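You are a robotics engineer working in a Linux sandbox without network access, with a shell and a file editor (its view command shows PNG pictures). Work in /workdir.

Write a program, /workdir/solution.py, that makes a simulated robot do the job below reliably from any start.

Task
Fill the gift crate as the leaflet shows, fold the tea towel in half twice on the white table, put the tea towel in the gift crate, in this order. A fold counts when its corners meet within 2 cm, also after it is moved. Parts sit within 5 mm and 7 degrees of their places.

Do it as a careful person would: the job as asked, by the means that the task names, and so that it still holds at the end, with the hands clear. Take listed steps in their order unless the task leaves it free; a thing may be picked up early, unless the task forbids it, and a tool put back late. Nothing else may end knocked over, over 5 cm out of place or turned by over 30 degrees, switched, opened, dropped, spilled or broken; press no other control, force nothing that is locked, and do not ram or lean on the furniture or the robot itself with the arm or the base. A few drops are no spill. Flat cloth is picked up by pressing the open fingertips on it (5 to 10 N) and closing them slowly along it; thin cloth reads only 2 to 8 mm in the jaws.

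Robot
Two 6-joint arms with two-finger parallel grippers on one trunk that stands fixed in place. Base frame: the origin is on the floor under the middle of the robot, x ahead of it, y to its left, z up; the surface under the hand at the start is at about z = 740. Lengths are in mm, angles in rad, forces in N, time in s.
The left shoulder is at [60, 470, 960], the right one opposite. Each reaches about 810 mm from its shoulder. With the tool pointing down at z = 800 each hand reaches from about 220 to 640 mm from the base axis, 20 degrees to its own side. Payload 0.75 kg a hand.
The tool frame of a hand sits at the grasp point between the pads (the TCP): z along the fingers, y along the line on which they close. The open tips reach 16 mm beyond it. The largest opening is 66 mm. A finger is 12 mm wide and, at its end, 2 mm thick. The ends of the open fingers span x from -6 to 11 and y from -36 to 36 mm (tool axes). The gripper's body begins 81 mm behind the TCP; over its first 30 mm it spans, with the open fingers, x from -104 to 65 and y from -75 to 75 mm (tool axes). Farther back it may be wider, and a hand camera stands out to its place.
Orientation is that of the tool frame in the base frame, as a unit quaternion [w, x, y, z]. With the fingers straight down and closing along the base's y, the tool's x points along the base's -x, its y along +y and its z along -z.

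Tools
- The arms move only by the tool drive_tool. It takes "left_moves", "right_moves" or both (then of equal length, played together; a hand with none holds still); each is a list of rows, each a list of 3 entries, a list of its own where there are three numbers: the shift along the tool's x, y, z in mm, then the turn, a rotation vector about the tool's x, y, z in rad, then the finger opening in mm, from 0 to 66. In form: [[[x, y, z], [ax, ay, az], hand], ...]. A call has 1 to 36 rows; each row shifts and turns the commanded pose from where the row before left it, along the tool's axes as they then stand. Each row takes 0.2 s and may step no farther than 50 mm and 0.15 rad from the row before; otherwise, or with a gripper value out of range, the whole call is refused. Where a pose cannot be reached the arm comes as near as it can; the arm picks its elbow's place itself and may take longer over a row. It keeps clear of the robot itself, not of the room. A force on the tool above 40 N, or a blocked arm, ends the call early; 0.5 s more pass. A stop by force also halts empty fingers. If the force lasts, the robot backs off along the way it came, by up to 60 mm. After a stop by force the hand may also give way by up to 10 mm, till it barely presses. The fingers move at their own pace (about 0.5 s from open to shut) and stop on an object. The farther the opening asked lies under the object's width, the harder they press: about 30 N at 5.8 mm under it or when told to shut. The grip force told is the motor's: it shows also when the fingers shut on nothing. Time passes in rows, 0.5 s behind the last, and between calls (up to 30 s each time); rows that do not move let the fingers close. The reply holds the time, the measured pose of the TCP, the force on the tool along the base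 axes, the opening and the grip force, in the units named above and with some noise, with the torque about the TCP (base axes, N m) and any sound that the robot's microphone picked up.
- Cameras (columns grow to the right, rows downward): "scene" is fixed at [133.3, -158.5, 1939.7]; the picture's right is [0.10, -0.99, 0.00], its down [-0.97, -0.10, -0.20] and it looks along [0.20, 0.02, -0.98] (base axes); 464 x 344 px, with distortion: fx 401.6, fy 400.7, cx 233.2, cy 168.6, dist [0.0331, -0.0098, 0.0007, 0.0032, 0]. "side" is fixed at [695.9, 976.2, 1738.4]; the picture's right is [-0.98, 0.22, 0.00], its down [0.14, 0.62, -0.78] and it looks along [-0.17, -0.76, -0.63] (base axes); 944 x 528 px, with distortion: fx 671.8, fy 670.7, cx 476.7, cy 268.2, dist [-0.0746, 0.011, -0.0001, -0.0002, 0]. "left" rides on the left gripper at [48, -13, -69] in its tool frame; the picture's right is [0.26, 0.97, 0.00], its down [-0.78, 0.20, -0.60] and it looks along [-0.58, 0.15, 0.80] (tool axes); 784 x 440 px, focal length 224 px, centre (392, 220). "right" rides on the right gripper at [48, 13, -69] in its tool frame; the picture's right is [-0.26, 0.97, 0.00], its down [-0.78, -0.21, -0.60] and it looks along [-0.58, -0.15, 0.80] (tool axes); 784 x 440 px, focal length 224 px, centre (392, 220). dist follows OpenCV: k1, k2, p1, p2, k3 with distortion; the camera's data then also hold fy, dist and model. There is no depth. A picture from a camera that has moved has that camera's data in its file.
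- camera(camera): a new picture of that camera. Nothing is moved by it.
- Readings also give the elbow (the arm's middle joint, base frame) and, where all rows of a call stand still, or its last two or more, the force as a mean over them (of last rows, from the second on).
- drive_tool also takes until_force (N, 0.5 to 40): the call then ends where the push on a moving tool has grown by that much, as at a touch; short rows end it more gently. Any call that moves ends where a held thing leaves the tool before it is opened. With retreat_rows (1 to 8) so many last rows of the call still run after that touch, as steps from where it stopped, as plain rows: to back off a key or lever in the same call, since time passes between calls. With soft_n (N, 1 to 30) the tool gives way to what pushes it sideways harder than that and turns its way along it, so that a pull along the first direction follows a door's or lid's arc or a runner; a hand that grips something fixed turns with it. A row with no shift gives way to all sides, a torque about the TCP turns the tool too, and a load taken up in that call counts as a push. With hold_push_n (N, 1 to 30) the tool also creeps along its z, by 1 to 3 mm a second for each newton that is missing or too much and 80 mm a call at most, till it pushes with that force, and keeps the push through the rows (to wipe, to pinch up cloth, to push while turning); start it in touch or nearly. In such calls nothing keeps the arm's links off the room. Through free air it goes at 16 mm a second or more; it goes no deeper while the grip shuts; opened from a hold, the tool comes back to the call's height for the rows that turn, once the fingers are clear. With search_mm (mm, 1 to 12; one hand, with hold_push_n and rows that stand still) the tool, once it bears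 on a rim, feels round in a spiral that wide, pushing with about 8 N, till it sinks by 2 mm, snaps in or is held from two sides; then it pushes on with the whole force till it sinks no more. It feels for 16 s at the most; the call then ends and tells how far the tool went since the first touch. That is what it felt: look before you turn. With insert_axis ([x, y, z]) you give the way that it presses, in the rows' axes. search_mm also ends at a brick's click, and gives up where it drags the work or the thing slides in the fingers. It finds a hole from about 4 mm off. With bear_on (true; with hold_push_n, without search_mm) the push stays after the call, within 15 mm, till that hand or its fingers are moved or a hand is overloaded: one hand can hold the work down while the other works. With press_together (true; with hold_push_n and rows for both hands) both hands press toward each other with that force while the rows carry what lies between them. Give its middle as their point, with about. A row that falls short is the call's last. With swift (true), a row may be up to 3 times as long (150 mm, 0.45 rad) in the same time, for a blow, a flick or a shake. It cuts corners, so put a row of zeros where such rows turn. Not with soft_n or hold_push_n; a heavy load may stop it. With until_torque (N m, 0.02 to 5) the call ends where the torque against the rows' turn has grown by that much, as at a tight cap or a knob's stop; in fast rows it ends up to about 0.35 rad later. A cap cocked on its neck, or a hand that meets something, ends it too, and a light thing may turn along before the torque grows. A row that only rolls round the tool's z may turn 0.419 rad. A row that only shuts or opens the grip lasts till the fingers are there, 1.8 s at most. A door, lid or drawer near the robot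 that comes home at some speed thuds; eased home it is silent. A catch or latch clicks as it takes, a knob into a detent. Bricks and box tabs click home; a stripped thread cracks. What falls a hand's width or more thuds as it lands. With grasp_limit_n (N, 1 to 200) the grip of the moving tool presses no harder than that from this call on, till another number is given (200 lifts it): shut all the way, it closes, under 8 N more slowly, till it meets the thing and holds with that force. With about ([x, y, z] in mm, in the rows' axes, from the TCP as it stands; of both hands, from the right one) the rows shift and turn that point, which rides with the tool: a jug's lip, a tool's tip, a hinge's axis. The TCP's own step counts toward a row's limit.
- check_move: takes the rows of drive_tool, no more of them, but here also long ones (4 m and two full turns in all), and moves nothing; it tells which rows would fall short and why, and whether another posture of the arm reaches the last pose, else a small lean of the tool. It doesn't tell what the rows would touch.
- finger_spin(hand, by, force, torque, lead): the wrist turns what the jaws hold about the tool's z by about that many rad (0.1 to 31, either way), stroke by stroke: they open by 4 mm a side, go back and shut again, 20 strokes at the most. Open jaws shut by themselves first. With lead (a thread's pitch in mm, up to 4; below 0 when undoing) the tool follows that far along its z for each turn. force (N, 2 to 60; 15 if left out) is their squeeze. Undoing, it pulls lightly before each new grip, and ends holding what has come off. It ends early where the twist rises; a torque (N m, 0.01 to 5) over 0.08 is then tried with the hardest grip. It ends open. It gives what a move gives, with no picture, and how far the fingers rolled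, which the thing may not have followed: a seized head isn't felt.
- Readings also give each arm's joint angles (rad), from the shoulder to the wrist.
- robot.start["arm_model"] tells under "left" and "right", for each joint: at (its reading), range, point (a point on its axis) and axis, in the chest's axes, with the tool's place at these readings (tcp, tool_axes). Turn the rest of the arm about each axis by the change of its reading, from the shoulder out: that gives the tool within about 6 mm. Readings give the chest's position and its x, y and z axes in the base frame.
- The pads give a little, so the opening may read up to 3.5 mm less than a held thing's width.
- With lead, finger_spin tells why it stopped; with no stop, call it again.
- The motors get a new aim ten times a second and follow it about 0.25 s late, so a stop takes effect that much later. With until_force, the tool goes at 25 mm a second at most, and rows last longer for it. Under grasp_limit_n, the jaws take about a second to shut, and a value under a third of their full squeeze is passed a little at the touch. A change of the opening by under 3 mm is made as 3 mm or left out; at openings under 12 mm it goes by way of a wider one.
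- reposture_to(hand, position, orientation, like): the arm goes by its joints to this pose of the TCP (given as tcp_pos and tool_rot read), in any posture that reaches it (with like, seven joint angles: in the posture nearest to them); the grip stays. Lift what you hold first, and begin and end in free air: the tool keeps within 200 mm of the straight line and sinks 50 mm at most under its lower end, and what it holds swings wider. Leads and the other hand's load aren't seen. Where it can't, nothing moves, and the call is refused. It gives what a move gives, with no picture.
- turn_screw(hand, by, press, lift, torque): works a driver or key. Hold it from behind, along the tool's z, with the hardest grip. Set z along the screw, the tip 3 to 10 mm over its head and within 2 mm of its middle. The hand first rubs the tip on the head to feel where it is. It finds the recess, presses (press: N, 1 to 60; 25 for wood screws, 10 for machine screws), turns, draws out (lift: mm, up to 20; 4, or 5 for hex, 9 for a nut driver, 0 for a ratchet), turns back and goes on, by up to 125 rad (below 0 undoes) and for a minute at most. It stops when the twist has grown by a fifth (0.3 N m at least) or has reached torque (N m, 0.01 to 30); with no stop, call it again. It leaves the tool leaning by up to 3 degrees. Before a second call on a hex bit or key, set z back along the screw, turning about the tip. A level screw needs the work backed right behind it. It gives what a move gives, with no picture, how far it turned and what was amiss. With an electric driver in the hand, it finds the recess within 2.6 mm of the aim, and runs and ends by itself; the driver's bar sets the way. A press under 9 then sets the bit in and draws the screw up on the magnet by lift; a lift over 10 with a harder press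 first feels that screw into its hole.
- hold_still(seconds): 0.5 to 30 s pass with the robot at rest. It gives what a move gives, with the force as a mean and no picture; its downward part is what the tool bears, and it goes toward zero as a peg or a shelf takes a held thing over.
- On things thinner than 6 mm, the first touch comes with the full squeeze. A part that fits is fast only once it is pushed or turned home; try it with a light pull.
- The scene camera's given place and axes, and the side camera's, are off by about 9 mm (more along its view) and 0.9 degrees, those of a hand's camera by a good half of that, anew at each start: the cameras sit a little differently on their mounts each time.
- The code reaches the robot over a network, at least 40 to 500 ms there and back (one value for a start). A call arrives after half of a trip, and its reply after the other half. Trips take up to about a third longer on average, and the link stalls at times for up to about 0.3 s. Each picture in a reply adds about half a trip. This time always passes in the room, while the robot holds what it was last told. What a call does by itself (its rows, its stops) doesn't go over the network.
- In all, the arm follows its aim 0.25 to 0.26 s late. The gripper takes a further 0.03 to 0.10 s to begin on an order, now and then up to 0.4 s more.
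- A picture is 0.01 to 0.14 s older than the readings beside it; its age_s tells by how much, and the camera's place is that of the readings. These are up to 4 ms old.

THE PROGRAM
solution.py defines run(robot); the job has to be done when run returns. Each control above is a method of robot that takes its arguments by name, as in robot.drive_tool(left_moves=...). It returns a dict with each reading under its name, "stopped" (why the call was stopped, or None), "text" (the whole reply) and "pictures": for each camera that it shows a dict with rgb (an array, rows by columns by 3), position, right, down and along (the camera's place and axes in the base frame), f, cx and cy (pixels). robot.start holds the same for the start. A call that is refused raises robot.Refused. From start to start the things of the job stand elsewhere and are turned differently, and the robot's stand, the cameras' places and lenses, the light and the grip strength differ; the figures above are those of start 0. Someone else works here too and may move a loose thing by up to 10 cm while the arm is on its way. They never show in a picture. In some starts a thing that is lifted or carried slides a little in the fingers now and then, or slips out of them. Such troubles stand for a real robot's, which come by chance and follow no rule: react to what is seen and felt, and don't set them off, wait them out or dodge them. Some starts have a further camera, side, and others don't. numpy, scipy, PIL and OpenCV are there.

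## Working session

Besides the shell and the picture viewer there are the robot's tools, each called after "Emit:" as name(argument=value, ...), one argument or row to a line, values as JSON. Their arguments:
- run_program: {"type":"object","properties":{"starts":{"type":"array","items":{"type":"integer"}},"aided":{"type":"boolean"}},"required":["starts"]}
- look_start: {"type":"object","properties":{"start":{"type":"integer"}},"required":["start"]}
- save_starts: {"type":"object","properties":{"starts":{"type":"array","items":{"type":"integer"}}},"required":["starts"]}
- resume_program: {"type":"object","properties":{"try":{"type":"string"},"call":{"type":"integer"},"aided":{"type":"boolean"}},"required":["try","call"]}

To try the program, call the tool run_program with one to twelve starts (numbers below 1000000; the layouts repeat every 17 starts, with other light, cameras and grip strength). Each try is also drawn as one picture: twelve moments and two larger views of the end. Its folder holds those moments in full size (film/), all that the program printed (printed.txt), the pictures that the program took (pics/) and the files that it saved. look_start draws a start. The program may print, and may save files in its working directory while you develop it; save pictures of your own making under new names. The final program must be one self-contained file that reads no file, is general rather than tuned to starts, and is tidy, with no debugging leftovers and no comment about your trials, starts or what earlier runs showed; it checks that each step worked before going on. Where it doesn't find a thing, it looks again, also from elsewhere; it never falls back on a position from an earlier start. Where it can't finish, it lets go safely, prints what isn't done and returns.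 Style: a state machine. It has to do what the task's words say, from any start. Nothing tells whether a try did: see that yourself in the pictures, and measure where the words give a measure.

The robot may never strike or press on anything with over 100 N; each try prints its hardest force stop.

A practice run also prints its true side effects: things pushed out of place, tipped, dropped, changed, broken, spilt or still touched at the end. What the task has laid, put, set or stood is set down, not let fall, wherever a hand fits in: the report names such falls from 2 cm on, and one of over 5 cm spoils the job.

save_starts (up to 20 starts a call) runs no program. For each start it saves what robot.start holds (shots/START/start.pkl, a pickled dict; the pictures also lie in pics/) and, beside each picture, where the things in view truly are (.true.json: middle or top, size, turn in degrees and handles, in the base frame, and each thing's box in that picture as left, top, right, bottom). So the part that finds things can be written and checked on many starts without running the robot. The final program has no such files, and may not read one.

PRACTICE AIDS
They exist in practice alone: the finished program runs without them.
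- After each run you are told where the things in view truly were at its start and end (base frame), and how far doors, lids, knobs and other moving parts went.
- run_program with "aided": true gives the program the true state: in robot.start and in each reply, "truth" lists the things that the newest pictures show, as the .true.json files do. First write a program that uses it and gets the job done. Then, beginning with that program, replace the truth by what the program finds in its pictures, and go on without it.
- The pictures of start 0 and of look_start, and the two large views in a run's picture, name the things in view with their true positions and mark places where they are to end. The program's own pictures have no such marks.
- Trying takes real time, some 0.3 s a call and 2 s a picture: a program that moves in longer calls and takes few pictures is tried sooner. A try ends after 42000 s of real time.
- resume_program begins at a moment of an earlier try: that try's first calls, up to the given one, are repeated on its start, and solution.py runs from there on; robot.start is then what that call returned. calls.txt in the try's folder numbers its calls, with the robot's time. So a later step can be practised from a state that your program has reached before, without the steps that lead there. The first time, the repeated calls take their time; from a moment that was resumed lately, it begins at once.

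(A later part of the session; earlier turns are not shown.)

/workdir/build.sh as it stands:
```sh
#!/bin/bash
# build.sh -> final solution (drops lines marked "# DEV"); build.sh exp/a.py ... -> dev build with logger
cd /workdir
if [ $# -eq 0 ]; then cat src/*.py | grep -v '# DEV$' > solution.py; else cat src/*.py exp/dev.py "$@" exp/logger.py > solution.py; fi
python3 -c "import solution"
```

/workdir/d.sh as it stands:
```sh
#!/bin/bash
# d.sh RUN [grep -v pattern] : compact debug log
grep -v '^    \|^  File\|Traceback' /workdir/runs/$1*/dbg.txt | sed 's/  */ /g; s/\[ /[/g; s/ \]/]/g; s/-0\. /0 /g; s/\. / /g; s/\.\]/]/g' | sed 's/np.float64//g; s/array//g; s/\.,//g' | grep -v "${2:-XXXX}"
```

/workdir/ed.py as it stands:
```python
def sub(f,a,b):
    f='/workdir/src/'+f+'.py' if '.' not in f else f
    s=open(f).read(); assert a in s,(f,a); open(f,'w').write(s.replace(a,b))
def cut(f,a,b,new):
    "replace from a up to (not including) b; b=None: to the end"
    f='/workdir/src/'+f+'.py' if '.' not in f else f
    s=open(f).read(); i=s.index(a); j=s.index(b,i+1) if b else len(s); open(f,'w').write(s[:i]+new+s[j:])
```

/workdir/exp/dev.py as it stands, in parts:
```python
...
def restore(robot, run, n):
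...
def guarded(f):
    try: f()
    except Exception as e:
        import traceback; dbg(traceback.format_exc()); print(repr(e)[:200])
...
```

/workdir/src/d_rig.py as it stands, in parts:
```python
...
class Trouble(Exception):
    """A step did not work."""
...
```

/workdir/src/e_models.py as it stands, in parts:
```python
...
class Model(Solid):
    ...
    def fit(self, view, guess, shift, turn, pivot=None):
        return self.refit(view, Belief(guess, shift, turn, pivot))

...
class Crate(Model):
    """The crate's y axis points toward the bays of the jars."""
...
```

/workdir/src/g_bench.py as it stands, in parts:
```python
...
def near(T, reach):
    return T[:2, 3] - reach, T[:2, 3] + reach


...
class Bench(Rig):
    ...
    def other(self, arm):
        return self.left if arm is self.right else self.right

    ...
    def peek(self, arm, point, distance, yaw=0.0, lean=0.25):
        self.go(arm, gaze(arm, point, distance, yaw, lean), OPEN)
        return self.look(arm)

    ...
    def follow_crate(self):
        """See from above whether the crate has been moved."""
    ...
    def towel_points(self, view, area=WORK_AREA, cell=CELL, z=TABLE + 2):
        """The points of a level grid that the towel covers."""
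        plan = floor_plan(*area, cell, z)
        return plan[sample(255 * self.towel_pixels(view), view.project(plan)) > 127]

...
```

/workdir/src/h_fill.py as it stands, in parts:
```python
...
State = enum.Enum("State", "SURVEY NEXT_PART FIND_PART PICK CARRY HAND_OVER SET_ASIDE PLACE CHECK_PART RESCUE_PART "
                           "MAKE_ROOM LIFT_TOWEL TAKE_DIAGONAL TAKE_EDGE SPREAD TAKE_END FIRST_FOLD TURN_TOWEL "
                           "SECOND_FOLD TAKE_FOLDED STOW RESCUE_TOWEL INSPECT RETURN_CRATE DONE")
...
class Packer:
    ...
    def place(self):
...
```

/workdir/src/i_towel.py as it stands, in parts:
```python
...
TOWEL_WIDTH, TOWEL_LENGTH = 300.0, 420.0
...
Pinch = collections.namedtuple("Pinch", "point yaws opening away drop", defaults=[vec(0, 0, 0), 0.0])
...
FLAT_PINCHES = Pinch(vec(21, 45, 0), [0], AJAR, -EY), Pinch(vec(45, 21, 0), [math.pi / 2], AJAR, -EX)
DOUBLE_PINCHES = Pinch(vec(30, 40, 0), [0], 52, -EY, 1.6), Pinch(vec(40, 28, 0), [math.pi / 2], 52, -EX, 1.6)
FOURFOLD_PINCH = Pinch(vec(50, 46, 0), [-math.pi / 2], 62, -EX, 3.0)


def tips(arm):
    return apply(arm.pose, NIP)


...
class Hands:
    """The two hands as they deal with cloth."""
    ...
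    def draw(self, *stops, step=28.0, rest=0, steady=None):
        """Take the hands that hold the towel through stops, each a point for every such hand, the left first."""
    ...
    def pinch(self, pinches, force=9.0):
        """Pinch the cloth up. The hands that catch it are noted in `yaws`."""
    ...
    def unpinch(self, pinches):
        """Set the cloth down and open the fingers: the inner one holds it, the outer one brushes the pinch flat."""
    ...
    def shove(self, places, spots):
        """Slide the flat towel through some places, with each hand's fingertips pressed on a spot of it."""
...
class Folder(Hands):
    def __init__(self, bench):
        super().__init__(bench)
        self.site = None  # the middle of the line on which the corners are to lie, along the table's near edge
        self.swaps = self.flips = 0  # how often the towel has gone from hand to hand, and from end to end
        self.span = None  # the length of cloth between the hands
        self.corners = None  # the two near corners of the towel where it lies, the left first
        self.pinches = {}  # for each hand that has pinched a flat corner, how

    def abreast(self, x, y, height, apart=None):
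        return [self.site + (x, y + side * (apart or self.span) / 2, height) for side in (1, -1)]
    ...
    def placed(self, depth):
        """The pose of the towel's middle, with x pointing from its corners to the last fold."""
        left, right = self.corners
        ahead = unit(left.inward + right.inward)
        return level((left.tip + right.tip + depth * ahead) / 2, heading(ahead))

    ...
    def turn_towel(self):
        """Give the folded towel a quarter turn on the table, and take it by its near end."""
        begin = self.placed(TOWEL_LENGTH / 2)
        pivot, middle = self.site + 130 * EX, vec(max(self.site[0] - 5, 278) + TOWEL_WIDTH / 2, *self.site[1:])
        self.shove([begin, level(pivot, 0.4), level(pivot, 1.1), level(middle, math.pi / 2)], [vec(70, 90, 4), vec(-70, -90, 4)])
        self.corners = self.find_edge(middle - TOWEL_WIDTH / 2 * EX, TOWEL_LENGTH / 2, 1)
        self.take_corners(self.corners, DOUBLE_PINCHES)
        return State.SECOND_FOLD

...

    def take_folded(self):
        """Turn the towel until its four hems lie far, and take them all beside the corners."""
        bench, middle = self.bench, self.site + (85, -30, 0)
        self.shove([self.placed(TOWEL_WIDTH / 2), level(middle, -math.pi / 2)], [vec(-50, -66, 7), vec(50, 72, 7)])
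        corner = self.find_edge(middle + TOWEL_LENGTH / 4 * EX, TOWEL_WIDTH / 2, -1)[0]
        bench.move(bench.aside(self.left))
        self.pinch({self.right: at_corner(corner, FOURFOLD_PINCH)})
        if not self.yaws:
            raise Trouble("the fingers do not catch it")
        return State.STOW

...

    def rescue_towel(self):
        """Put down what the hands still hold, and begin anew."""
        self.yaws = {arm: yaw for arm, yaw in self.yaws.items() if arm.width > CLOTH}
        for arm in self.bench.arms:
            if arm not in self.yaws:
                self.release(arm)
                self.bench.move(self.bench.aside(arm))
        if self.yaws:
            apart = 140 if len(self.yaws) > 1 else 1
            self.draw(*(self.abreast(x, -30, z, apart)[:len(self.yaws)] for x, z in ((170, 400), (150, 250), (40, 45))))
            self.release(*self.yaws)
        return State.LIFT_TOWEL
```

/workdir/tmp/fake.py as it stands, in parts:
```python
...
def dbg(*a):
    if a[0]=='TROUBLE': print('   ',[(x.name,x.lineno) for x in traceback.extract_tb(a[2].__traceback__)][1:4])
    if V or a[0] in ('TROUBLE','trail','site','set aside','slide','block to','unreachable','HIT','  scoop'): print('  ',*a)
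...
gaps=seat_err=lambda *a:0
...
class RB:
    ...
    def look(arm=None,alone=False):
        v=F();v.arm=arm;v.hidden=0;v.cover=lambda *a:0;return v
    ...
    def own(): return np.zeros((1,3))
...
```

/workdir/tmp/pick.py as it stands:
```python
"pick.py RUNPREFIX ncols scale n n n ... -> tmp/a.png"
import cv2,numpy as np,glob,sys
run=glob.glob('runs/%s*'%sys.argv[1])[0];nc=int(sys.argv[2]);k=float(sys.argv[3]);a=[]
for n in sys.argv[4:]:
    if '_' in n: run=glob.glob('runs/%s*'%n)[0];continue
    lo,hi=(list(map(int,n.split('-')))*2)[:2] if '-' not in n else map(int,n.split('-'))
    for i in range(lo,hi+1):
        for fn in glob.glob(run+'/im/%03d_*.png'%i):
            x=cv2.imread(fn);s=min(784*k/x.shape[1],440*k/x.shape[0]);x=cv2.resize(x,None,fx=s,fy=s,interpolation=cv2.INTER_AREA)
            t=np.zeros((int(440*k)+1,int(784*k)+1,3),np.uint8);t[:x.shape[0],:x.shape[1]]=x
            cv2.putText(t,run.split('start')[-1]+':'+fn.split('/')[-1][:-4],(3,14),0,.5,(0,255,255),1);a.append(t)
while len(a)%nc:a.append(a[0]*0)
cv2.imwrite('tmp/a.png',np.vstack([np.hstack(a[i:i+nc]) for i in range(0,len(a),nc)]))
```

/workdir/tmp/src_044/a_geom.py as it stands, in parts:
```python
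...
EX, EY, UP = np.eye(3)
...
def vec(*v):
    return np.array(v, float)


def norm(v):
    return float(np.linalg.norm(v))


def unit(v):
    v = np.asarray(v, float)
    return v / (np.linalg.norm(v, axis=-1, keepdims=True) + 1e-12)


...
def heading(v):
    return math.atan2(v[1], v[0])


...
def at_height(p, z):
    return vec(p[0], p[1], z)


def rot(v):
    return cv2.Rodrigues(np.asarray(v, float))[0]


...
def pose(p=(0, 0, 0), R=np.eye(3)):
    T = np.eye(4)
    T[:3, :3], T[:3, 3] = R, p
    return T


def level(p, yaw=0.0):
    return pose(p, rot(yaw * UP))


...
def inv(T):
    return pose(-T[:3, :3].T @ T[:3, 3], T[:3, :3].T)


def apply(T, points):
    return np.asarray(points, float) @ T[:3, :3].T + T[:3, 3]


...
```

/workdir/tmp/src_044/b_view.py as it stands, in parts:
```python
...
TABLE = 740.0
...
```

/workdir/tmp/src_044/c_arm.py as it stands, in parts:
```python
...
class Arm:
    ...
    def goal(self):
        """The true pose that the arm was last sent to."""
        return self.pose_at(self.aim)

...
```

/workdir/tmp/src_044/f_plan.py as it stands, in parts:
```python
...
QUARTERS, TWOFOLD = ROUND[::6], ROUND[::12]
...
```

```bash
cd /workdir; grep -n "^def \|^class \|^    def \|^[A-Z_, ]* = " src/a_geom.py src/b_view.py src/c_arm.py src/d_rig.py src/e_models.py src/f_plan.py | cut -d: -f3- | cut -c1-130; sed -n '/^def downward/,/^def /p' src/a_geom.py; cat exp/dev.py exp/full.py
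```

```text
DEG = math.pi / 180
EX, EY, UP = np.eye(3)
TOOL_DOWN = np.diag([-1.0, 1.0, -1.0])
def vec(*v):
def norm(v):
def unit(v):
def wrap(angle, period=2 * math.pi):
def ramp(x, zero, one):
def heading(v):
def toward(angle):
def at_height(p, z):
def rot(v):
def rotvec(R):
def pose(p=(0, 0, 0), R=np.eye(3)):
    T = np.eye(4)
def level(p, yaw=0.0):
def twist(x):
def inv(T):
def apply(T, points):
def shifted(T, d):
def nudged(T, x):
def gap(A, B):
def downward(yaw, lean=0.0, lean_to=None):
def tool_yaw(T):
    R = T[:3, :3] @ TOOL_DOWN
def box(lo, hi):
def cylinder(radius, low, high, sides=16):
def ellipsoid(radii, height):
def pieces(a, b, length):
class Solid:
    def __init__(self, *parts):
    def silhouette(self, index, eye):
    def distance(self, points, far):
def clearance(solid, T, others, far=30.0):
TABLE = 740.0
HUES = {"red": (2, 13, 0.7), "purple": (66, 18, 0.5), "yellow": (-83, 11, 0.6), "green": (-148, 25, 0.4),
def camera_pose(picture):
def sample(image, pixels, outside=0):
class View:
    def __init__(self, picture, T=None, tints=None):
    def eye(self):
    def project(self, points):
    def rays(self, pixels):
    def on_plane(self, pixels, point, normal=UP):
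    def on_level(self, pixels, z):
    def shows(self, points):
    def cover(self, parts, margin=0):
    def shades(self):
    def likeness(self, colour, where=...):
    def read(self, image, points):
def floor_plan(low, high, cell, z):
def behind_boxes(eye, points, boxes):
def arc(centre, radius, count, first=0.0, last=2 * math.pi):
ANY = vec(0, 0, 0)
LIGHTER = vec(0.4, 0.4, 0.2)
DARKER = -LIGHTER
WARMER = vec(1.2, 0.3, -1.5)
class EdgeFit:
    def __init__(self, view, edges, tones, spread, contrast=0.03):
    def measure(self, scale):
    def search(self, scale):
    def refine(self):
OPEN = 66.0
TIP = vec(3, 0, 16)  # middle of the fingertips in the tool frame
FLANGE = np.array([[0.0, 0, 1], [0, 1, 0], [-1, 0, 0]])
FINGER_EDGES = [((-2.1, 0.33, 14.7), (-23.6, 6.3, -44.7)), ((7.0, 0.1, 17.95), (-0.2, 0.0, 17.7)),
FINGER_PARTS = [
PALM_PARTS = [box((-32, -75, -111), (24, 75, -81)),
ARM_SPREAD = np.r_[vec(0.8, 0.7, 0.7, 2.5, 1.8, 2.5) * DEG, 7, 7, 7, vec(0.15, 0.15) * DEG,
FRICTION = vec(2.4, 4.0, 6.6, 3.0, 4.0, 1.8) / 1000
STRETCH_FRICTION = vec(0, 9.7, 0, 0, 0, 0) / 1000
STRETCH_SAG = vec(0, 17, 11, 0, 0, 0) / 1000
class Arm:
    def __init__(self, side, start):
    def rest(self):
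    def read(self, reply):
    def links(self, q):
        R = rot(q[0] * UP)
        R = R @ rot((q[1] + q[2] - math.pi / 2) * EY)
        R = R @ rot(q[3] * EX) @ rot(q[4] * EY)
    def solve(self, T):
        M = (rot(heading(w) * UP) @ rot(pitch * EY)).T @ T[:3, :3] @ FLANGE.T
    def foot(self, error):
    def deviation(self, q, error):
    def joints_for(self, T):
    def pose_at(self, q):
    def strain(self, T):
    def between(self, A, B, step, eased=False):
            T = self.pose_at(q0 + (q1 - q0) * s)
    def pose(self):
    def goal(self):
    def camera(self):
    def parts(self):
def fingers(shapes, width):
def hand(opening):
class Path:
    def __init__(self, arm):
    def add(self, T):
    def correct(self, gain=1.0, height=True):
    def open(self, opening):
    def wait(self, rows):
    def line(self, T, step=40.0, rows=None):
    def glide(self, T, point, rows):
    def by(self, d, step=40.0):
    def swing(self, T, step=100.0):
SCENE_SPREAD = np.r_[6, 6, 10, vec(0.6, 0.6, 0.6) * DEG]
SIGHTING_NOISE = np.r_[0.6, 0.6, 0.6, vec(0.15, 0.15, 0.15) * DEG]
class Unknown:
    def __init__(self, size):
class Landmark(Unknown):
    def __init__(self, place, yaw):
    def placed(self, error):
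    def pose(self):
class Survey:
    def __init__(self):
    def register(self, owner, spread):
    def landmark(self, T, z=TABLE):
    def add(self, owners, residual):
    def linearise(self, fact, index, x):
    def solve(self):
def whitener(info, vague, noise):
class Trouble(Exception):
class Rig:
    def __init__(self, robot):
    def anchor(self, arm):
    def seat_camera(self, view, scale=0.3):
    def view(self, arm, picture, alone=False):
    def look(self, arm=None, alone=False):
    def sighted(self, view, mark, fit):
    def run(self, *paths, **options):
    def align(self, arm):
    def settle(self, *arms, within=1.5, tries=2):
    def move(self, *paths, **options):
DRIFT = np.r_[0.7, 0.7, 0.7, vec(0.2, 0.2, 0.2) * DEG]  # how far two views of a still thing may disagree
class Belief:
    def __init__(self, T, shift, turn, pivot=None):
class Model(Solid):
    def __init__(self, colour, parts, tones, members=None):
    def outline(self, view, T):
    def fit(self, view, guess, shift, turn, pivot=None):
    def refit(self, view, belief, crate=None):
    def filled(self, view, T):
def sweep(view, image, probes, low, high, yaws, count, cell=4.0):
    def around(point):
        T = level((low[0] + i * cell, low[1] + j * cell, TABLE), yaws[k])
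def rectangle(lo, hi, z):
class Crate(Model):
    OUTER, INNER, RIM, FLOOR, SLOT, SOCKET_TOP = 133.0, 125.0, 40.0, 6.0, 68.0, 34.0
    SOCKETS = {"spoon": (-108, 86.5), "dipper": (-108, 115.5)}
    BAYS = {"red": (-67.75, 99), "purple": (-13.25, 99), "yellow": (41.25, 99), "green": (96.2, 99)}
    def __init__(self):
    def lines(self, lines, length, tone):
    def outline(self, view, T):
BROWNER = 0.6 * DARKER + 0.6 * WARMER
LID_TONES = {"red": vec(0.9, -0.9, -0.2), "purple": vec(-0.2, -0.9, 0.9),
SHAFT = cylinder(3.5, 0, 75, 12)
CRATE = Crate()
JARS = {colour: Model(colour, [cylinder(21.5, 44, 57, 32), cylinder(22.5, 0, 44)], [tone, None])
DIVIDER = Model("wood", [box((-124, -3, 0), (124, 3, 42))], [BROWNER])
BLOCK = Model("wood", [box((-45, -22, 0), (45, 22, 18))], [BROWNER])
SPOON = Model(None, [SHAFT, ellipsoid((10.2, 2, 16.2), 88)], [DARKER, ANY])
DIPPER = Model("wood", [SHAFT, cylinder(9.5, 75, 97)], [ANY] * 2)
HOLDER = Model("wood", [box((-45, -18, 0), (45, 18, 12))] + [cylinder(9, 12, 40) + x * EX for x in (-28, 28)],
def printed(*corners):
LEAFLET = Model("wood", [[(x, y, z) for x, z in ((-2, 0), (134, 268), (195, 0)) for y in (-212, 212)],
def joined(*members):
IN_BLOCK, IN_HOLDER = pose(6 * UP), {"spoon": pose((-28, 0, 12)), "dipper": pose((28, 0, 12))}
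DIVIDER_IN_BLOCK = joined((BLOCK, pose()), (DIVIDER, IN_BLOCK))
FULL_HOLDER = joined((HOLDER, pose()), (SPOON, IN_HOLDER["spoon"]), (DIPPER, IN_HOLDER["dipper"]))
DIPPER_IN_HOLDER = joined((HOLDER, pose()), (DIPPER, IN_HOLDER["dipper"]))
def best_fit(view, model, guesses, shift, turn, least=0.5):
def brownness(view):
def find_crate(view, low, high):
def find_jar(jar, view, low, high):
def find_divider(view, low, high):
def find_leaflet(view, low, high):
def find_holder(view, low, high, model=FULL_HOLDER):
ROUND = [level((0, 0, 0), k * math.pi / 12) for k in range(24)]
QUARTERS, TWOFOLD = ROUND[::6], ROUND[::12]
class Grip:
    def __init__(self, point, yaw, lean, width, cost=0.0, final=True, depth=6.0):
        R = downward(yaw * DEG, lean * DEG)
    def fits(self, width):
class Part:
    def __init__(self, name, model, home, entry, turns, grips, wobble=0.012):
def leaflet_parts():
ROOM = Solid(box((100, -1100, 600), (900, 600, TABLE)), box((-200, -800, 600), (160, 800, 852)),
STAND = Solid(box((-200, -800, 600), (165, 800, 865)))
MEETINGS = [vec(400, 0, 880), vec(360, -50, 880), vec(360, 50, 880)]
def backed(T, distance):
def cheapest(options):
def access(arm, part, T, grip, opening, obstacles):
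def accesses(arm, part, T, obstacles, placing):
def meeting(part, giver, held, taker, grip):
def handover(part, giver, picks, taker, placings):
def route(arm, T, opening, load, obstacles):
    def room(tool):
    def raised(tool, z):
def side_look(arm, tool, obstacles):
    def cost(T):
def gaze(arm, point, distance, yaw=0.0, lean=0.25):
        R = downward(way + yaw * less_yaw, lean + more_lean)
        T = pose(point - R @ (vec(48, 0, -69) + distance * unit((-0.2, 0, 1))), R)
def downward(yaw, lean=0.0, lean_to=None):
    """Tool axes: fingers down, camera looking toward yaw, tips leaning toward lean_to."""
    lean_to = yaw if lean_to is None else lean_to
    return rot(-lean * toward(lean_to + math.pi / 2)) @ rot(yaw * UP) @ TOOL_DOWN


def tool_yaw(T):

NAMES = {'red jar': 'rhubarb sauce jar', 'purple jar': 'chia jam jar', 'yellow jar': 'maple syrup jar', 'green jar': 'chutney jar', 'divider': 'crate divider', 'spoon': 'jam spoon', 'dipper': 'syrup dipper'}
def g6(g): return np.r_[g[:3], g[3:] / DEG].round(1)
def gs(g): return '%s/%d/w%d' % (apply(g.tool, TIP).round(), round(math.acos(-g.tool[2, 2]) / DEG), g.width)
def err(part, T):
    t = LOG.truth.get(NAMES.get(part.name))
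    if not t: return '--'
    return np.r_[apply(T, part.model.high * UP / 2) - t['centre'], wrap(heading(T[:3, 0]) / DEG - t['yaw'], 180) * (part.turns is TWOFOLD), math.acos(min(1, T[2, 2])) / DEG, t['tilt']].round(1)
def seat_err(part):
    t, c = LOG.truth.get(NAMES.get(part.name)), LOG.truth.get('gift crate')
    if not t: return '--'
    C = level(at_height(c['centre'], 740), c['yaw'] * DEG)
    return np.r_[apply(inv(C @ part.home), t['centre']) - part.model.high * UP / 2, wrap(t['yaw'] - c['yaw'], 180), t['tilt']].round(1)
def rel_err(b, part, T):
    t, c = LOG.truth.get(NAMES.get(part.name)), LOG.truth.get('gift crate')
    if not t: return '--'
    return (apply(inv(b.crate) @ T, part.model.high * UP / 2) - apply(inv(level(at_height(c['centre'], 740), c['yaw'] * DEG)), t['centre'])).round(1)
def own(): return np.array(LOG.truth['tea towel']['own_corners'])
def gaps(): C = own(); return [int(norm(C[i] - C[j])) for i, j in ((0, 3), (1, 2), (0, 1), (2, 3), (0, 2), (1, 3))]
def checkpoint(job):
    "save what is needed to resume"
    b = job.bench
    dbg('==', job.state.name)
    d = dict(state=job.state.name, err=[o.error for o in (b.scene, b.left, b.right)], seat=[a.seat for a in b.arms],
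             arm=[(a.command, a.opening, a.aim, a.trim, a.play) for a in b.arms], crate=b.crate if CRATE in b.marks else None,
             fix=list(b.fixtures.values()), crate_place=job.crate_place, heap=b.heap and b.heap.parts[0], edges=b.edges,
             parts=[dict(p.__dict__, model=None, grips=None, turns=None, arm=p.arm and p.arm.side, grip=p.grip and p.grips.index(p.grip)) for p in b.parts],
             part=job.packer.part and job.packer.part.name,
             folder={k: [tuple(c) for c in v] if k == 'corners' and v else v for k, v in job.folder.__dict__.items() if k not in ('bench', 'left', 'right', 'yaws', 'pinches')}, pinches={a.side: tuple(y) for a, y in job.folder.pinches.items()}, yaws={a.side: y for a, y in job.folder.yaws.items()})
    _cps[LOG.n] = d; _pk.dump(_cps, open('cp.pkl', 'wb'))
_cps = {}
def restore(robot, run, n):
    d = _pk.load(open('/workdir/runs/%s/cp.pkl' % run, 'rb'))[n]
    now = robot.start
    first = _pk.load(open('/workdir/shots/0/start.pkl', 'rb'))
    robot.start = first; job = Job(robot); b = job.bench; robot.start = dict(now, pictures=now.get('pictures') or {})
    b.survey = Survey()
    for o, e, s in zip((b.scene, b.left, b.right), d['err'], (SCENE_SPREAD, ARM_SPREAD, ARM_SPREAD)):
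        o.error = e; b.survey.register(o, s); b.survey.add([o], lambda x, e=e, s=s: (x - e) / s * 30)
    for a, s, c in zip(b.arms, d['seat'], d['arm']):
        a.read(now if 'left_tcp_pos' in now else robot.hold_still(seconds=0.5)); a.seat = s; a.command, a.opening, a.aim, a.trim, a.play = c
    b.marks[CRATE] = m = b.survey.landmark(d['crate']); b.survey.add([m], lambda e: e / vec(.5, .5, .003))
    b.fixtures = dict(zip((HOLDER, LEAFLET, BLOCK), d['fix'] + [d['parts'][-1]['pose']])); b.heap = None if d['heap'] is None else Solid(d['heap']); b.edges = d['edges']
    for p, q in zip(b.parts, d['parts']):
        p.__dict__.update({k: v for k, v in q.items() if k in ('pose', 'last', 'in_hand', 'packed', 'home')})
        p.arm = q['arm'] and getattr(b, q['arm']); p.grip = None if q['grip'] is None else p.grips[min(q['grip'], len(p.grips) - 1)]
        if p.name == d['part']: job.packer.part = p
    job.folder.__dict__.update(d['folder']); job.folder.yaws = {getattr(b, k): v for k, v in d['yaws'].items()}
    job.folder.corners = [Corner(*c) for c in d['folder'].get('corners') or []]
    job.folder.pinches = {getattr(b, k): Pinch(*v) for k, v in d.get('pinches', {}).items()}
    for (k, (T, w)), p in zip(sorted(d.get('grips', {}).items()), FLAT_PINCHES):
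        job.folder.pinches[getattr(b, k)] = p._replace(point=vec(1, 1, 0) * (6 + w / 2) - p.away * w / 2, opening=w)
    job.state = State[d['state']]; job.crate_place = d.get('crate_place')
    return job
def guarded(f):
    try: f()
    except Exception as e:
        import traceback; dbg(traceback.format_exc()); print(repr(e)[:200])
def auto_restore(robot):
    import glob
    now = robot.start
    for fn in sorted(glob.glob('/workdir/runs/0[2-9]*/cp.pkl')):
        try: cps = _pk.load(open(fn, 'rb'))
        except Exception: continue
        f = open(fn.replace('cp.pkl', 'log.pkl'), 'rb'); last = hit = None
        while True:
            try: n, name, kw, r, t = _pk.load(f)
            except Exception: break
            last = r if 'left_tcp_pos' in r else last
            if n in cps and abs(last['time_s'] - now.get('time_s', last['time_s'])) < 4:
                if 'left_tcp_pos' not in now: now = robot.start = robot.hold_still(seconds=0.5)
                if all(norm(np.subtract(last[k], now[k])) < 1.2 for k in ('left_tcp_pos', 'right_tcp_pos')):
                    hit = n
        if hit is not None: dbg('restored', fn, hit); job = restore(robot, fn.split('/')[-2], hit); job.bench.look(); return job
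FILM = 0
def film(f, paths):
    "play a pinch in pieces, with pictures"
    if FILM and len(paths[0].rows) > 9:
        for k in (-5, -2):
            heads = []
            for p in paths: h = copy.copy(p); h.rows, p.rows = p.rows[:k], p.rows[k:]; heads.append(h)
            f.play(*heads); [f.bench.look(p.arm) for p in paths]; dbg('   film', *[(p.arm.width, tips(p.arm).round(1), round(p.arm.force[2])) for p in paths], *own())
def side_view():
    with contextlib.suppress(Exception): LOG.camera(camera='side')
def more(*a): pass

def run(robot):
    guarded(lambda: Job(robot).run())
```

```bash
cd /workdir; cat ed.py; cp src/i_towel.py tmp/i_towel_046.py; cat > tmp/e.py <<'E'
from ed import *
f='src/i_towel.py'
sub(f,'''DOUBLE_PINCHES = Pinch(vec(30, 40, 0), [0], 52, -EY, 1.6), Pinch(vec(40, 28, 0), [math.pi / 2], 52, -EX, 1.6)
FOURFOLD_PINCH = Pinch(vec(50, 46, 0), [-math.pi / 2], 62, -EX, 3.0)
''','''DOUBLE_PINCHES = Pinch(vec(28, 40, 0), [0], 52, -EY, 1.6), Pinch(vec(40, 30, 0), [math.pi / 2], 52, -EX, 1.6)
FOURFOLD_BITE = 48.0
''')
sub(f,'''self.shove([begin, level(pivot, 0.4), level(pivot, 1.1), level(middle, math.pi / 2)], [vec(70, 90, 4), vec(-70, -90, 4)])''',
'''self.shove([begin, level(pivot, -0.4), level(pivot, -1.1), level(middle, -math.pi / 2)], [vec(-70, 90, 4), vec(70, -90, 4)])''')
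cut(f,'    def take_folded(self):','    def rescue_towel(self):','''    def entry(self):
        """The way into the crate, and the towel's length along it if it is to fit."""
        crate = self.bench.crate
        turn = max(QUARTERS, key=lambda turn: -(crate @ turn)[1, 0])
        return (crate @ turn)[:3, 0], (TOWEL_LENGTH if abs(turn[0, 0]) > 0.5 else TOWEL_WIDTH) / 2

    def take_folded(self):
        """Take all four layers at the middle of the folded edge that is to go first."""
        bench, arm = self.bench, self.right
        bench.follow_crate()
        place, (_, length) = self.placed(TOWEL_WIDTH / 2), self.entry()
        self.leading, skew = (-place[:3, 1], 0.3) if length > TOWEL_WIDTH / 2 else (-place[:3, 0], 0)
        brink = place[:3, 3] + length / 2 * self.leading
        points = bench.towel_points(bench.peek(arm, brink, 200, lean=0.2), near(pose(brink), 60), 1.0, TABLE + 5) - brink
        beyond = points[abs(points @ np.cross(UP, self.leading)) < 25] @ self.leading
        if len(beyond) < 300 or beyond.max() > 45:
            raise Trouble("it is not where it was")
        brink += np.percentile(beyond, 99) * self.leading
        dbg('  brink', brink.round(), np.percentile(beyond, 99))  # DEV
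        away = rot(skew * UP) @ self.leading
        self.pinch({arm: Pinch(brink - FOURFOLD_BITE * self.leading, [heading(away) + math.pi / 2], 64, away, 3.0)})
        if not self.yaws:
            raise Trouble("the fingers do not catch it")
        return State.STOW

    def stow(self):
        """Tow the towel over the table and the crate's rim, so that its layers stay on each other."""
        bench, arm = self.bench, self.right
        way, length = self.entry()
        over_jars = way @ bench.crate[:3, 1] < -0.5
        middle = apply(bench.crate, (14 * over_jars, (Crate.SLOT - 3 - Crate.INNER) / 2, 0))
        height, bar = (Crate.RIM + 23 * over_jars + length / 6) * UP, 0.65 * (length - FOURFOLD_BITE)
        skew, lean = self.yaws[arm] - heading(self.leading), math.acos(-arm.goal[2, 2])

        # The towel follows the hand like a trailer, whose axle is to come in line before the crate.
        ends = [at_height(tips(arm), TABLE) - bar * self.leading, middle - 180 * way]
        axle = CubicHermiteSpline([0, 1], ends, norm(ends[1] - ends[0]) * np.array([self.leading, way]))
        for share in (0.15, 0.4, 0.7, 1):
            ahead = unit(axle(share, 1))
            self.yaws[arm] = heading(ahead) + skew
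            self.draw([axle(share) + bar * ahead + min(1, 0.6 + share) * height], step=14, steady=lean)
            bench.look(arm); dbg('TOW', gaps())  # DEV
        end = middle + (length / 2 - FOURFOLD_BITE + 6) * way
        bench.peek(self.left, tips(arm) - 90 * way, 380, lean=0.9)  # DEV
        self.draw([end - 80 * way + height], step=12, steady=lean); bench.look(self.left); dbg('HALF', gaps())  # DEV
        self.draw([end - 14 * way + height], step=12, steady=lean)
        bench.look(self.left); bench.look(arm); dbg('IN', *apply(inv(bench.crate), own()).round(), gaps())  # DEV
        self.unpinch({arm: Pinch(end + (Crate.FLOOR + 4) * UP, [self.yaws[arm]], 40, way)})
        bench.peek(arm, apply(bench.crate, (0, -30, 0)), 260); dbg('STOWED', *apply(inv(bench.crate), own()).round(), gaps())  # DEV
        return State.INSPECT

''')
sub(f,'''        self.pinches = {}  # for each hand that has pinched a flat corner, how
''','''        self.pinches = {}  # for each hand that has pinched a flat corner, how
        self.leading = None  # the way from the folded towel's middle to the edge that is held
''')
E
PYTHONPATH=.:$PYTHONPATH python3 tmp/e.py; head -30 src/a_geom.py; grep -n "def rescue_towel" -B3 src/i_towel.py; cat tmp/fake.py
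```

```text
def sub(f,a,b):
    f='/workdir/src/'+f+'.py' if '.' not in f else f
    s=open(f).read(); assert a in s,(f,a); open(f,'w').write(s.replace(a,b))
def cut(f,a,b,new):
    "replace from a up to (not including) b; b=None: to the end"
    f='/workdir/src/'+f+'.py' if '.' not in f else f
    s=open(f).read(); i=s.index(a); j=s.index(b,i+1) if b else len(s); open(f,'w').write(s[:i]+new+s[j:])
import collections
import contextlib
import copy
import enum
import functools
import itertools
import math
import re

import cv2
import numpy as np
from scipy import ndimage
from scipy.optimize import least_squares
from scipy.spatial import ConvexHull
from scipy.spatial.transform import Rotation

cv2.setNumThreads(1)

# --------------------------------------------------------------------------
# Geometry. Poses are 4x4 matrices, lengths mm, angles rad.
# --------------------------------------------------------------------------

DEG = math.pi / 180
EX, EY, UP = np.eye(3)
TOOL_DOWN = np.diag([-1.0, 1.0, -1.0])


def vec(*v):
    return np.array(v, float)

648-        bench.peek(arm, apply(bench.crate, (0, -30, 0)), 260); dbg('STOWED', *apply(inv(bench.crate), own()).round(), gaps())  # DEV
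649-        return State.INSPECT
650-
651:    def rescue_towel(self):
"dry run of the whole job against a kinematic stand-in (no pictures): tests planning and code paths"
exec(open('exp/v2.py').read()); exec(open('exp/dev.py').read())
import time,traceback,sys
LAY=pickle.load(open('tmp/lay.pkl','rb'));LF=pickle.load(open('tmp/leaf.pkl','rb'))
LF[1]=dict(centre=(779,146,873),yaw=-90);LF[10]=dict(centre=(737,65,873),yaw=-87)
V='-v' in sys.argv
def dbg(*a):
    if a[0]=='TROUBLE': print('   ',[(x.name,x.lineno) for x in traceback.extract_tb(a[2].__traceback__)][1:4])
    if V or a[0] in ('TROUBLE','trail','site','set aside','slide','block to','unreachable','HIT','  scoop'): print('  ',*a)
def checkpoint(j): dbg('==',j.state.name)
gaps=seat_err=lambda *a:0
class F: pass
class RB:
    Refused=type("R",(Exception,),{})
    truth={}
    def camera(s,camera): pass
import os
if os.environ.get('EXP'): exec(open(os.environ['EXP']).read()); Folder.turn_towel, Folder.stow = page, stow; Folder.rescue_towel = lambda self: State.DONE
def go(s):
    global LOG,own
    LOG=r=RB();r.start,th=load(0);job=Job(r);b=job.bench;l=LAY[s];th=load(s)[1];r.truth={'tea towel':0};r.rows=0
    def run(*paths,**o):
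        n=max((len(p.rows) for p in paths),default=0);r.rows+=n+4;worst=99
        for i in range(n):
            for p in paths:
                if not p.rows: continue
                a=p.arm;old=a.command;a.command,a.opening,a.aim,a.trim,a.play=p.rows[min(i,len(p.rows)-1)];a.joints=a.aim;a.reading=a.links(a.aim)[2]
                g=gap(old,a.command);assert norm(g[:3])<150 and norm(g[3:])<.45,g
                a.width=max(a.opening,r.w.get(a,8 if job.state.name in('MAKE_ROOM','RETURN_CRATE') else 2))
                c=clearance(hand(round(a.width)),a.pose,b.things(job.packer.part)+[(hand(round(b.other(a).width)),b.other(a).pose),(ROOM,pose(-12*UP))],5)
                worst=min(worst,c)
                if c<0 and V: print('     hit',a.side,i,n,round(c),a.pose[:3,3].round(),[k for k,o in enumerate(b.things(job.packer.part)+[(hand(round(b.other(a).width)),b.other(a).pose)]) if clearance(hand(round(a.width)),a.pose,[o],5)<0])
        if worst<-3.5: dbg('HIT',job.state.name,round(worst),job.packer.part and job.packer.part.name)
    r.w={};b.run=run
    def look(arm=None,alone=False):
        v=F();v.arm=arm;v.hidden=0;v.cover=lambda *a:0;return v
    b.look=look;b.check_load=b.look_at_crate=b.follow_crate=lambda *a:None
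    ci=job.packer.close_in
    def close_in(arm,part,grip,*a): r.w[arm]=grip.width;return ci(arm,part,grip,*a)
    job.packer.close_in=close_in;job.packer.sight=lambda arm,part,belief:belief
    pd=job.packer.put_down
    def put_down(*a): pd(*a);r.w={}
    job.packer.put_down=put_down
    def cp(*a): r.w={};return True
    job.packer.seated=cp
    b.marks[CRATE]=b.survey.landmark(l['C']);t=LF[s];b.fixtures={HOLDER:l['H'],LEAFLET:level(at_height(t['centre'],740),(t['yaw']+90)*DEG)@pose((-96,0,0)),BLOCK:l['B']}
    t=th['white table_top']['top'];b.edges=(t[0]-310,t[1]+445);c=np.array(th['tea towel']['corners']);c[:,2]=740;b.heap=Solid(np.vstack([c,(c+c.mean(0))/2+55*UP]))
    for p in b.parts: p.pose=l['B']@IN_BLOCK if p.name=='divider' else l['H']@IN_HOLDER[p.name] if p.name in IN_HOLDER else l[p.name]
    f=job.folder
    def patch(v):
        n=job.state.name;S=f.site
        if n=='LIFT_TOWEL': return np.vstack([c,c*.9+.1*c.mean(0)])
        if n=='TAKE_EDGE': return np.array([S+(5,35,0),S+(5,140,0)])
        if n=='SECOND_FOLD' and f.yaws: return np.array([S+(165,0,0),S+(165,100,0)])
        if n=='SPREAD': return np.array([S+(5,0,0),S+(5,100,0)])
        if n=='STOW': return np.array([k.tip+75*EX for k in f.corners])
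        return np.array([k.tip+d*EX for k in f.corners for d in (0,210 if n=='FIRST_FOLD' else 150)])
    f.patch=patch;b.towel_points=lambda *a,**k:np.zeros((1,3))
    def own(): return np.zeros((1,3))
    f.corner_in=lambda v,e,r=0:(e,True)
    f.lowest_in=lambda a,g:((a.pose@a.seat)[:3,3],tips(b.other(a))+(30,-20,-(380+10*(s%8))))
    job.state=State.NEXT_PART
    if '-t' in sys.argv:
        for p in b.parts: p.packed=True
    b.park();t0=time.time()
    try: job.run()
    except Exception: print(traceback.format_exc(limit=-3))
    print(s,job.state.name,'sim',r.rows//5,'cpu',round(time.time()-t0),flush=True)
for s in [int(a) for a in sys.argv[1:] if a[0]!='-'] or range(17): go(s)
```

```bash
cd /workdir; cat > tmp/e.py <<'E'
from ed import *
sub('a_geom','from scipy.optimize','from scipy.interpolate import CubicHermiteSpline\nfrom scipy.optimize')
sub('tmp/fake.py','b.towel_points=lambda *a,**k:np.zeros((1,3))','b.towel_points=lambda v,area=None,*a,**k:np.zeros((1,3)) if area is None else np.tile(np.r_[np.mean(area,0),745],(400,1))')
E
cat > e.sh <<'E'
#!/bin/bash
cd /workdir; (echo "from ed import *"; cat) > tmp/e.py; PYTHONPATH=.:$PYTHONPATH python3 tmp/e.py
E
chmod +x e.sh; PYTHONPATH=.:$PYTHONPATH python3 tmp/e.py
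cat > exp/res1.py <<'E'

def run(robot):
    Folder.rescue_towel = lambda self: State.DONE
    job = restore(robot, '022_start102', 339); job.bench.look(); guarded(job.run)

_turn = Folder.turn_towel
def turn_towel(f): f.site = vec(260, -70, TABLE); return _turn(f)
Folder.turn_towel = turn_towel
_shove = Hands.shove
def shove(f, places, spots):
    if len(places) > 2: places[1] = level(places[1][:3, 3], -0.15)
    return _shove(f, places, spots)
Hands.shove = shove
E
(python3 tmp/fake.py -t 0 1 2 3 4 5 6 7 > tmp/f1.txt &  python3 tmp/fake.py -t 8 9 10 11 12 13 14 15 16 > tmp/f2.txt; wait); cat tmp/f1.txt tmp/f2.txt | grep -v "HIT.* -[4-9] "
```

```text
   site [ 260. -100.  740.] 233.96179403673304 -341.6990864880413
The crate is filled, and the folded towel lies in it.
0 DONE sim 231 cpu 11
   site [310.   0. 740.] 298.0430782746449 -94.22158969733016
   slide [   0.   -140.78    0.  ] -93.0 None
   slide [0. 4. 0.] -93.0 None
   slide [  0.   144.78   0.  ] -93.0 None
   slide [ 0. -4.  0.] -93.0 None
The crate is filled, and the folded towel lies in it.
1 DONE sim 258 cpu 11
   site [310. -10. 740.] 240.0970188405698 -194.43938694502762
   slide [  0.   -50.56   0.  ] -92.0 None
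   slide [-0.  4.  0.] -92.0 None
   slide [-0.   54.56  0.  ] -92.0 None
   slide [-0. -4.  0.] -92.0 None
The crate is filled, and the folded towel lies in it.
2 DONE sim 253 cpu 11
   site [310.   0. 740.] 349.51920611726615 -220.69908648804127
The crate is filled, and the folded towel lies in it.
3 DONE sim 224 cpu 14
   site [260.   0. 740.] 330.72346017060266 -130.22158969733016
   slide [   0.   -104.78    0.  ] 93.0 None
   slide [0. 4. 0.] 93.0 None
   slide [  0.   108.78   0.  ] 93.0 None
   slide [ 0. -4.  0.] 93.0 None
The crate is filled, and the folded towel lies in it.
4 DONE sim 253 cpu 12
   site [260.   0. 740.] 275.61755403508494 -42.82630230142172
   slide [   0.   -192.17    0.  ] -174.0 None
   slide [0. 4. 0.] -174.0 None
   slide [  0.   196.17   0.  ] -174.0 None
   slide [ 0. -4.  0.] -174.0 None
The crate is filled, and the folded towel lies in it.
5 DONE sim 251 cpu 13
   site [310.  20. 740.] 292.55130680806974 -200.36534668857013
The crate is filled, and the folded towel lies in it.
6 DONE sim 231 cpu 13
   site [310. -50. 740.] 238.07324303790153 -73.82630230142175
   slide [   0.   -211.17    0.  ] -6.0 None
   slide [0. 4. 0.] -6.0 None
   slide [  0.   215.17   0.  ] -6.0 None
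   HIT RETURN_CRATE -19 None
   slide [ 0. -4.  0.] -6.0 None
The crate is filled, and the folded towel lies in it.
7 DONE sim 251 cpu 12
   site [260.   0. 740.] 237.12513973109267 -165.25411422364186
   slide [  0.   -69.75   0.  ] -102.0 None
   slide [0. 4. 0.] -102.0 None
   slide [ 0.   73.75  0.  ] -102.0 None
   slide [ 0. -4.  0.] -102.0 None
The crate is filled, and the folded towel lies in it.
8 DONE sim 253 cpu 13
   site [260.  10. 740.] 279.8799160431912 -206.78432442968247
The crate is filled, and the folded towel lies in it.
9 DONE sim 229 cpu 10
   site [260.   0. 740.] 253.04161366200364 -230.9143913683593
The crate is filled, and the folded towel lies in it.
10 DONE sim 230 cpu 12
   site [310.   0. 740.] 291.64340880890296 -59.43938694502759
   slide [   0.   -175.56    0.  ] 88.0 None
   slide [0. 4. 0.] 88.0 None
   slide [  0.   179.56   0.  ] 88.0 None
   slide [ 0. -4.  0.] 88.0 None
The crate is filled, and the folded towel lies in it.
11 DONE sim 257 cpu 13
   site [260.   0. 740.] 262.29502666195737 -119.04637030747472
   slide [   0.   -115.95    0.  ] 86.0 None
   slide [-0.  4.  0.] 86.0 None
   slide [ -0.   119.95   0.  ] 86.0 None
   slide [-0. -4.  0.] 86.0 None
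The crate is filled, and the folded towel lies in it.
12 DONE sim 252 cpu 12
   site [260.  60. 740.] 259.60699527595995 -159.69908648804127
The crate is filled, and the folded towel lies in it.
13 DONE sim 234 cpu 12
   site [310.  10. 740.] 247.72655748719683 -209.69908648804125
The crate is filled, and the folded towel lies in it.
14 DONE sim 230 cpu 11
   site [260.   0. 740.] 247.34526096760368 -20.925361219674613
   slide [   0.   -214.07    0.  ] 10.0 None
   slide [0. 4. 0.] 10.0 None
   slide [  0.   218.07   0.  ] 10.0 None
   HIT RETURN_CRATE -19 None
   slide [ 0. -4.  0.] 10.0 None
The crate is filled, and the folded towel lies in it.
15 DONE sim 251 cpu 11
   site [260. -20. 740.] 236.6301000857985 -144.69908648804125
   slide [   0.  -110.3    0. ] -91.0 None
   slide [0. 4. 0.] -91.0 None
   slide [  0.  114.3   0. ] -91.0 None
   slide [-0. -4.  0.] -91.0 None
The crate is filled, and the folded towel lies in it.
16 DONE sim 256 cpu 11
```

```bash
cd /workdir; ./build.sh exp/res1.py
```

```text
(no output)
```

Emit:
resume_program(
  try="022_start102",
  call=339,
  aided=true,
)

```text
start 102: the program ran to its end; ended at 767 s after 88 calls; force stops 0; side effects: none; picture: runs/047_start102/film.png
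truly, at the start (base frame, mm): gift crate middle [435.0, -477.0, 760.0], turned 89.0 degrees; crate divider middle [405.0, 265.0, 767.0], turned -156.0 degrees; rhubarb sauce jar middle [480.0, -222.0, 768.0], turned 139.0 degrees; chia jam jar middle [489.0, -75.0, 768.0], turned 174.0 degrees; maple syrup jar middle [676.0, -356.0, 768.0], turned -68.0 degrees; chutney jar middle [568.0, -186.0, 768.0], turned 53.0 degrees; jam spoon middle [516.0, 164.0, 804.0], turned -68.0 degrees; syrup dipper middle [537.0, 112.0, 800.0], turned -68.0 degrees; tea towel middle [377.0, 31.0, 761.0], its own corners [[489.0, 39.0, 741.0], [388.0, 41.0, 741.0], [265.0, -34.0, 741.0], [336.0, 56.0, 791.0]], 18% lying open; white table top [530.0, -100.0, 740.0], turned 90.0 degrees; gift crate top [465.0, -477.0, 746.0], turned -91.0 degrees; slotted block middle [405.0, 265.0, 749.0], turned -66.0 degrees
truly, at the end (base frame, mm): gift crate middle [434.0, -483.0, 760.0], turned 90.0 degrees; crate divider middle [366.0, -484.0, 767.0], turned 90.0 degrees; rhubarb sauce jar middle [334.0, -550.0, 774.0], turned 112.0 degrees; chia jam jar middle [333.0, -496.0, 774.0], turned -5.0 degrees; maple syrup jar middle [335.0, -441.0, 774.0], turned 143.0 degrees; chutney jar middle [335.0, -385.0, 774.0], turned -21.0 degrees; jam spoon middle [347.0, -590.0, 798.0], turned 90.0 degrees; syrup dipper middle [318.0, -590.0, 795.0], turned -138.0 degrees; tea towel middle [456.0, -480.0, 753.0], its own corners [[399.0, -590.0, 757.0], [458.0, -546.0, 747.0], [457.0, -564.0, 747.0], [380.0, -554.0, 767.0]], 25% lying open; white table top [530.0, -100.0, 740.0], turned 90.0 degrees; gift crate top [464.0, -483.0, 746.0], turned -90.0 degrees
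truly, parts that move: light switch rocker turns from -7 (shut) to 7 (open) degrees: 7 at the start, 7 to 7 on the way, 7 at the end
began 12:47:12
The crate is filled, and the folded towel lies in it.
ended 13:05:31 real 1099 cpu 8 sim 766.8
```

```bash
cd /workdir; ./d.sh 047 ' off \|route' | cut -c1-220 | tail -n +8
```

```text
[15 643s] FOLDED [211.45225524902344, 306.0190734863281] [251 -100 741] [276 193 744] [272 187 743] [255 -103 744] [5, 7, 294, 290, 287, 296]
[15 643s] == TURN_TOWEL
[15 643s] shove 1.02 0.1 60
[21 662s] SHOVED [272 18 741] [566 30 744] [560 33 743] [270 14 744] [5, 6, 294, 290, 288, 296]
[23 664s] corner left True [273 21] -45 6 true [-1 -3 1]
[25 667s] corner right True [285 -189] 50 3 true [-15 203 4]
[25 667s] aim ('left', ([314 -5 744]), -86, 21) ('right', ([324 -157 744]), 105, 28)
[30 678s] pressed (8.4, 27.1, ([-9 -6 0]), 11) (3.2, 33.0, ([-4 3 -1]), 11) [289 9 746] [556 30 744] [550 33 743] [289 6 745]
[31 680s] STOP stopped in row 3 (left hand): the held thing left the tool; the commanded pose is now the measured one
[34 682s] lifted [3.0, 4.0] [303 13 775] [557 30 744] [550 33 743] [308 13 787]
[34 682s] == SECOND_FOLD
[35 685s] drew [3.0, 4.0] [238 -11 853] [248 -162 849] | [226 10 850] [443 23 744] [436 26 743] [230 10 862]
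[36 685s] corner None True [447 23] -131 4 true [-4 0 4]
[36 685s] corner None True [462 -175] 143 5 true [-19 198 4]
[37 689s] drew [3.0, 4.0] [361 -13 802] [371 -153 799] | [355 10 796] [443 23 744] [436 26 743] [353 9 809]
[37 689s] aim ('left', ([391 -9 744]), -86, 28) ('right', ([402 -150 744]), 94, 21)
[39 691s] corner left True [450 26] -133 5 true [-7 -3 4]
[40 691s] corner right True [471 -170] 149 2 true [-28 193 4]
[40 691s] aim ('left', ([413 -6 744]), -84, 28) ('right', ([428 -144 744]), 96, 21)
[44 694s] set [5.2 2.2 -0.6 -0.3 -0.2 0.6] [1 1.5 0.3 0.1 0.2 -0] [402 14 747] [444 25 747] [438 28 746] [408 17 757] [12, 6, 43, 33, 38, 38]
[47 697s] stroked [423 26 761] [444 27 743] [437 31 743] [445 23 765] [22, 8, 27, 24, 23, 22]
[50 703s] stroked [440 28 756] [446 27 741] [439 31 742] [456 25 759] [16, 8, 16, 24, 14, 20]
[52 707s] FOLDED [155.6309356689453, 214.84132385253906] [440 28 756] [446 27 741] [439 31 742] [456 25 759] [16, 8, 16, 24, 14, 20]
[52 707s] == TAKE_FOLDED
[54 709s] follow [-0.1 -0.5 1.9 -0.8 0.4 -0.3]
[56 713s] brink [375 22 740] -2.45
[56 713s] aim ('right', ([380 -25 744]), -157, 0)
[60 724s] pressed (6.2, 20.0, ([-6 8 0]), 7) [425 30 767] [431 31 750] [424 33 757] [443 30 765]
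[62 726s] lifted [4.6] [437 11 793] [434 24 764] [424 25 770] [449 23 773]
[62 726s] == STOW
[63 732s] drew [4.4] [496 -112 795] | [501 -187 802] [556 -149 798] [551 -137 809] [511 -186 772]
[64 732s] TOW [31, 17, 66, 73, 71, 63]
[65 736s] drew [4.2] [464 -233 814] | [425 -298 821] [485 -298 807] [486 -289 820] [430 -296 783]
[66 736s] TOW [37, 15, 61, 66, 61, 59]
[67 739s] drew [4.2] [486 -320 816] | [428 -376 830] [498 -364 793] [497 -360 809] [418 -349 790]
[68 739s] TOW [49, 17, 80, 82, 74, 81]
[69 742s] drew [4.2] [470 -404 816] | [420 -449 807] [478 -408 773] [480 -419 802] [410 -402 779]
[70 742s] TOW [55, 31, 78, 76, 67, 69]
[73 748s] drew [4.2] [471 -461 815] | [418 -508 808] [472 -477 770] [473 -475 797] [407 -482 773]
[74 748s] HALF [44, 27, 72, 69, 64, 63]
[75 750s] drew [4.2] [470 -527 815] | [413 -577 814] [464 -555 769] [459 -558 790] [402 -564 778]
[77 750s] IN [-95 27 74] [-73 -23 28] [-76 -19 50] [-83 38 38] [39, 22, 71, 58, 55, 62]
[77 750s] aim ('right', ([471 -545 752]), 18, 7)
[81 757s] opened [2.7 4.4 2.6 0.4 -0.5 -0] [403 -589 762] [460 -544 746] [459 -562 747] [383 -554 769] [40, 18, 74, 79, 63, 80]
[85 761s] STOWED [-108 42 17] [-64 -17 7] [-82 -16 7] [-71 61 27] [41, 18, 74, 80, 64, 80]
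[85 761s] == INSPECT
[87 765s] inspect 3289 [-110.88 -94.44 20] [111.14 64.06 20] [([-1 0 0 0 0]), ([0.8, 1 , -0.5, 22 , 0]), ([0.2, 2 , -0.5, 85 , 0]), ([0.8, 0 , -0.5, 53 , 0]), ([1.8, 0 , -0.5, 69 , 0]), ([1 , 0.5, 0.1, 0 , 0]), ([1 , 0.5
[87 765s] == RETURN_CRATE
```

```bash
cd /workdir; python3 tmp/pick.py 047 3 0.8 33 39 40 43 46 49 50 56 85
```

```text
(no output)
```

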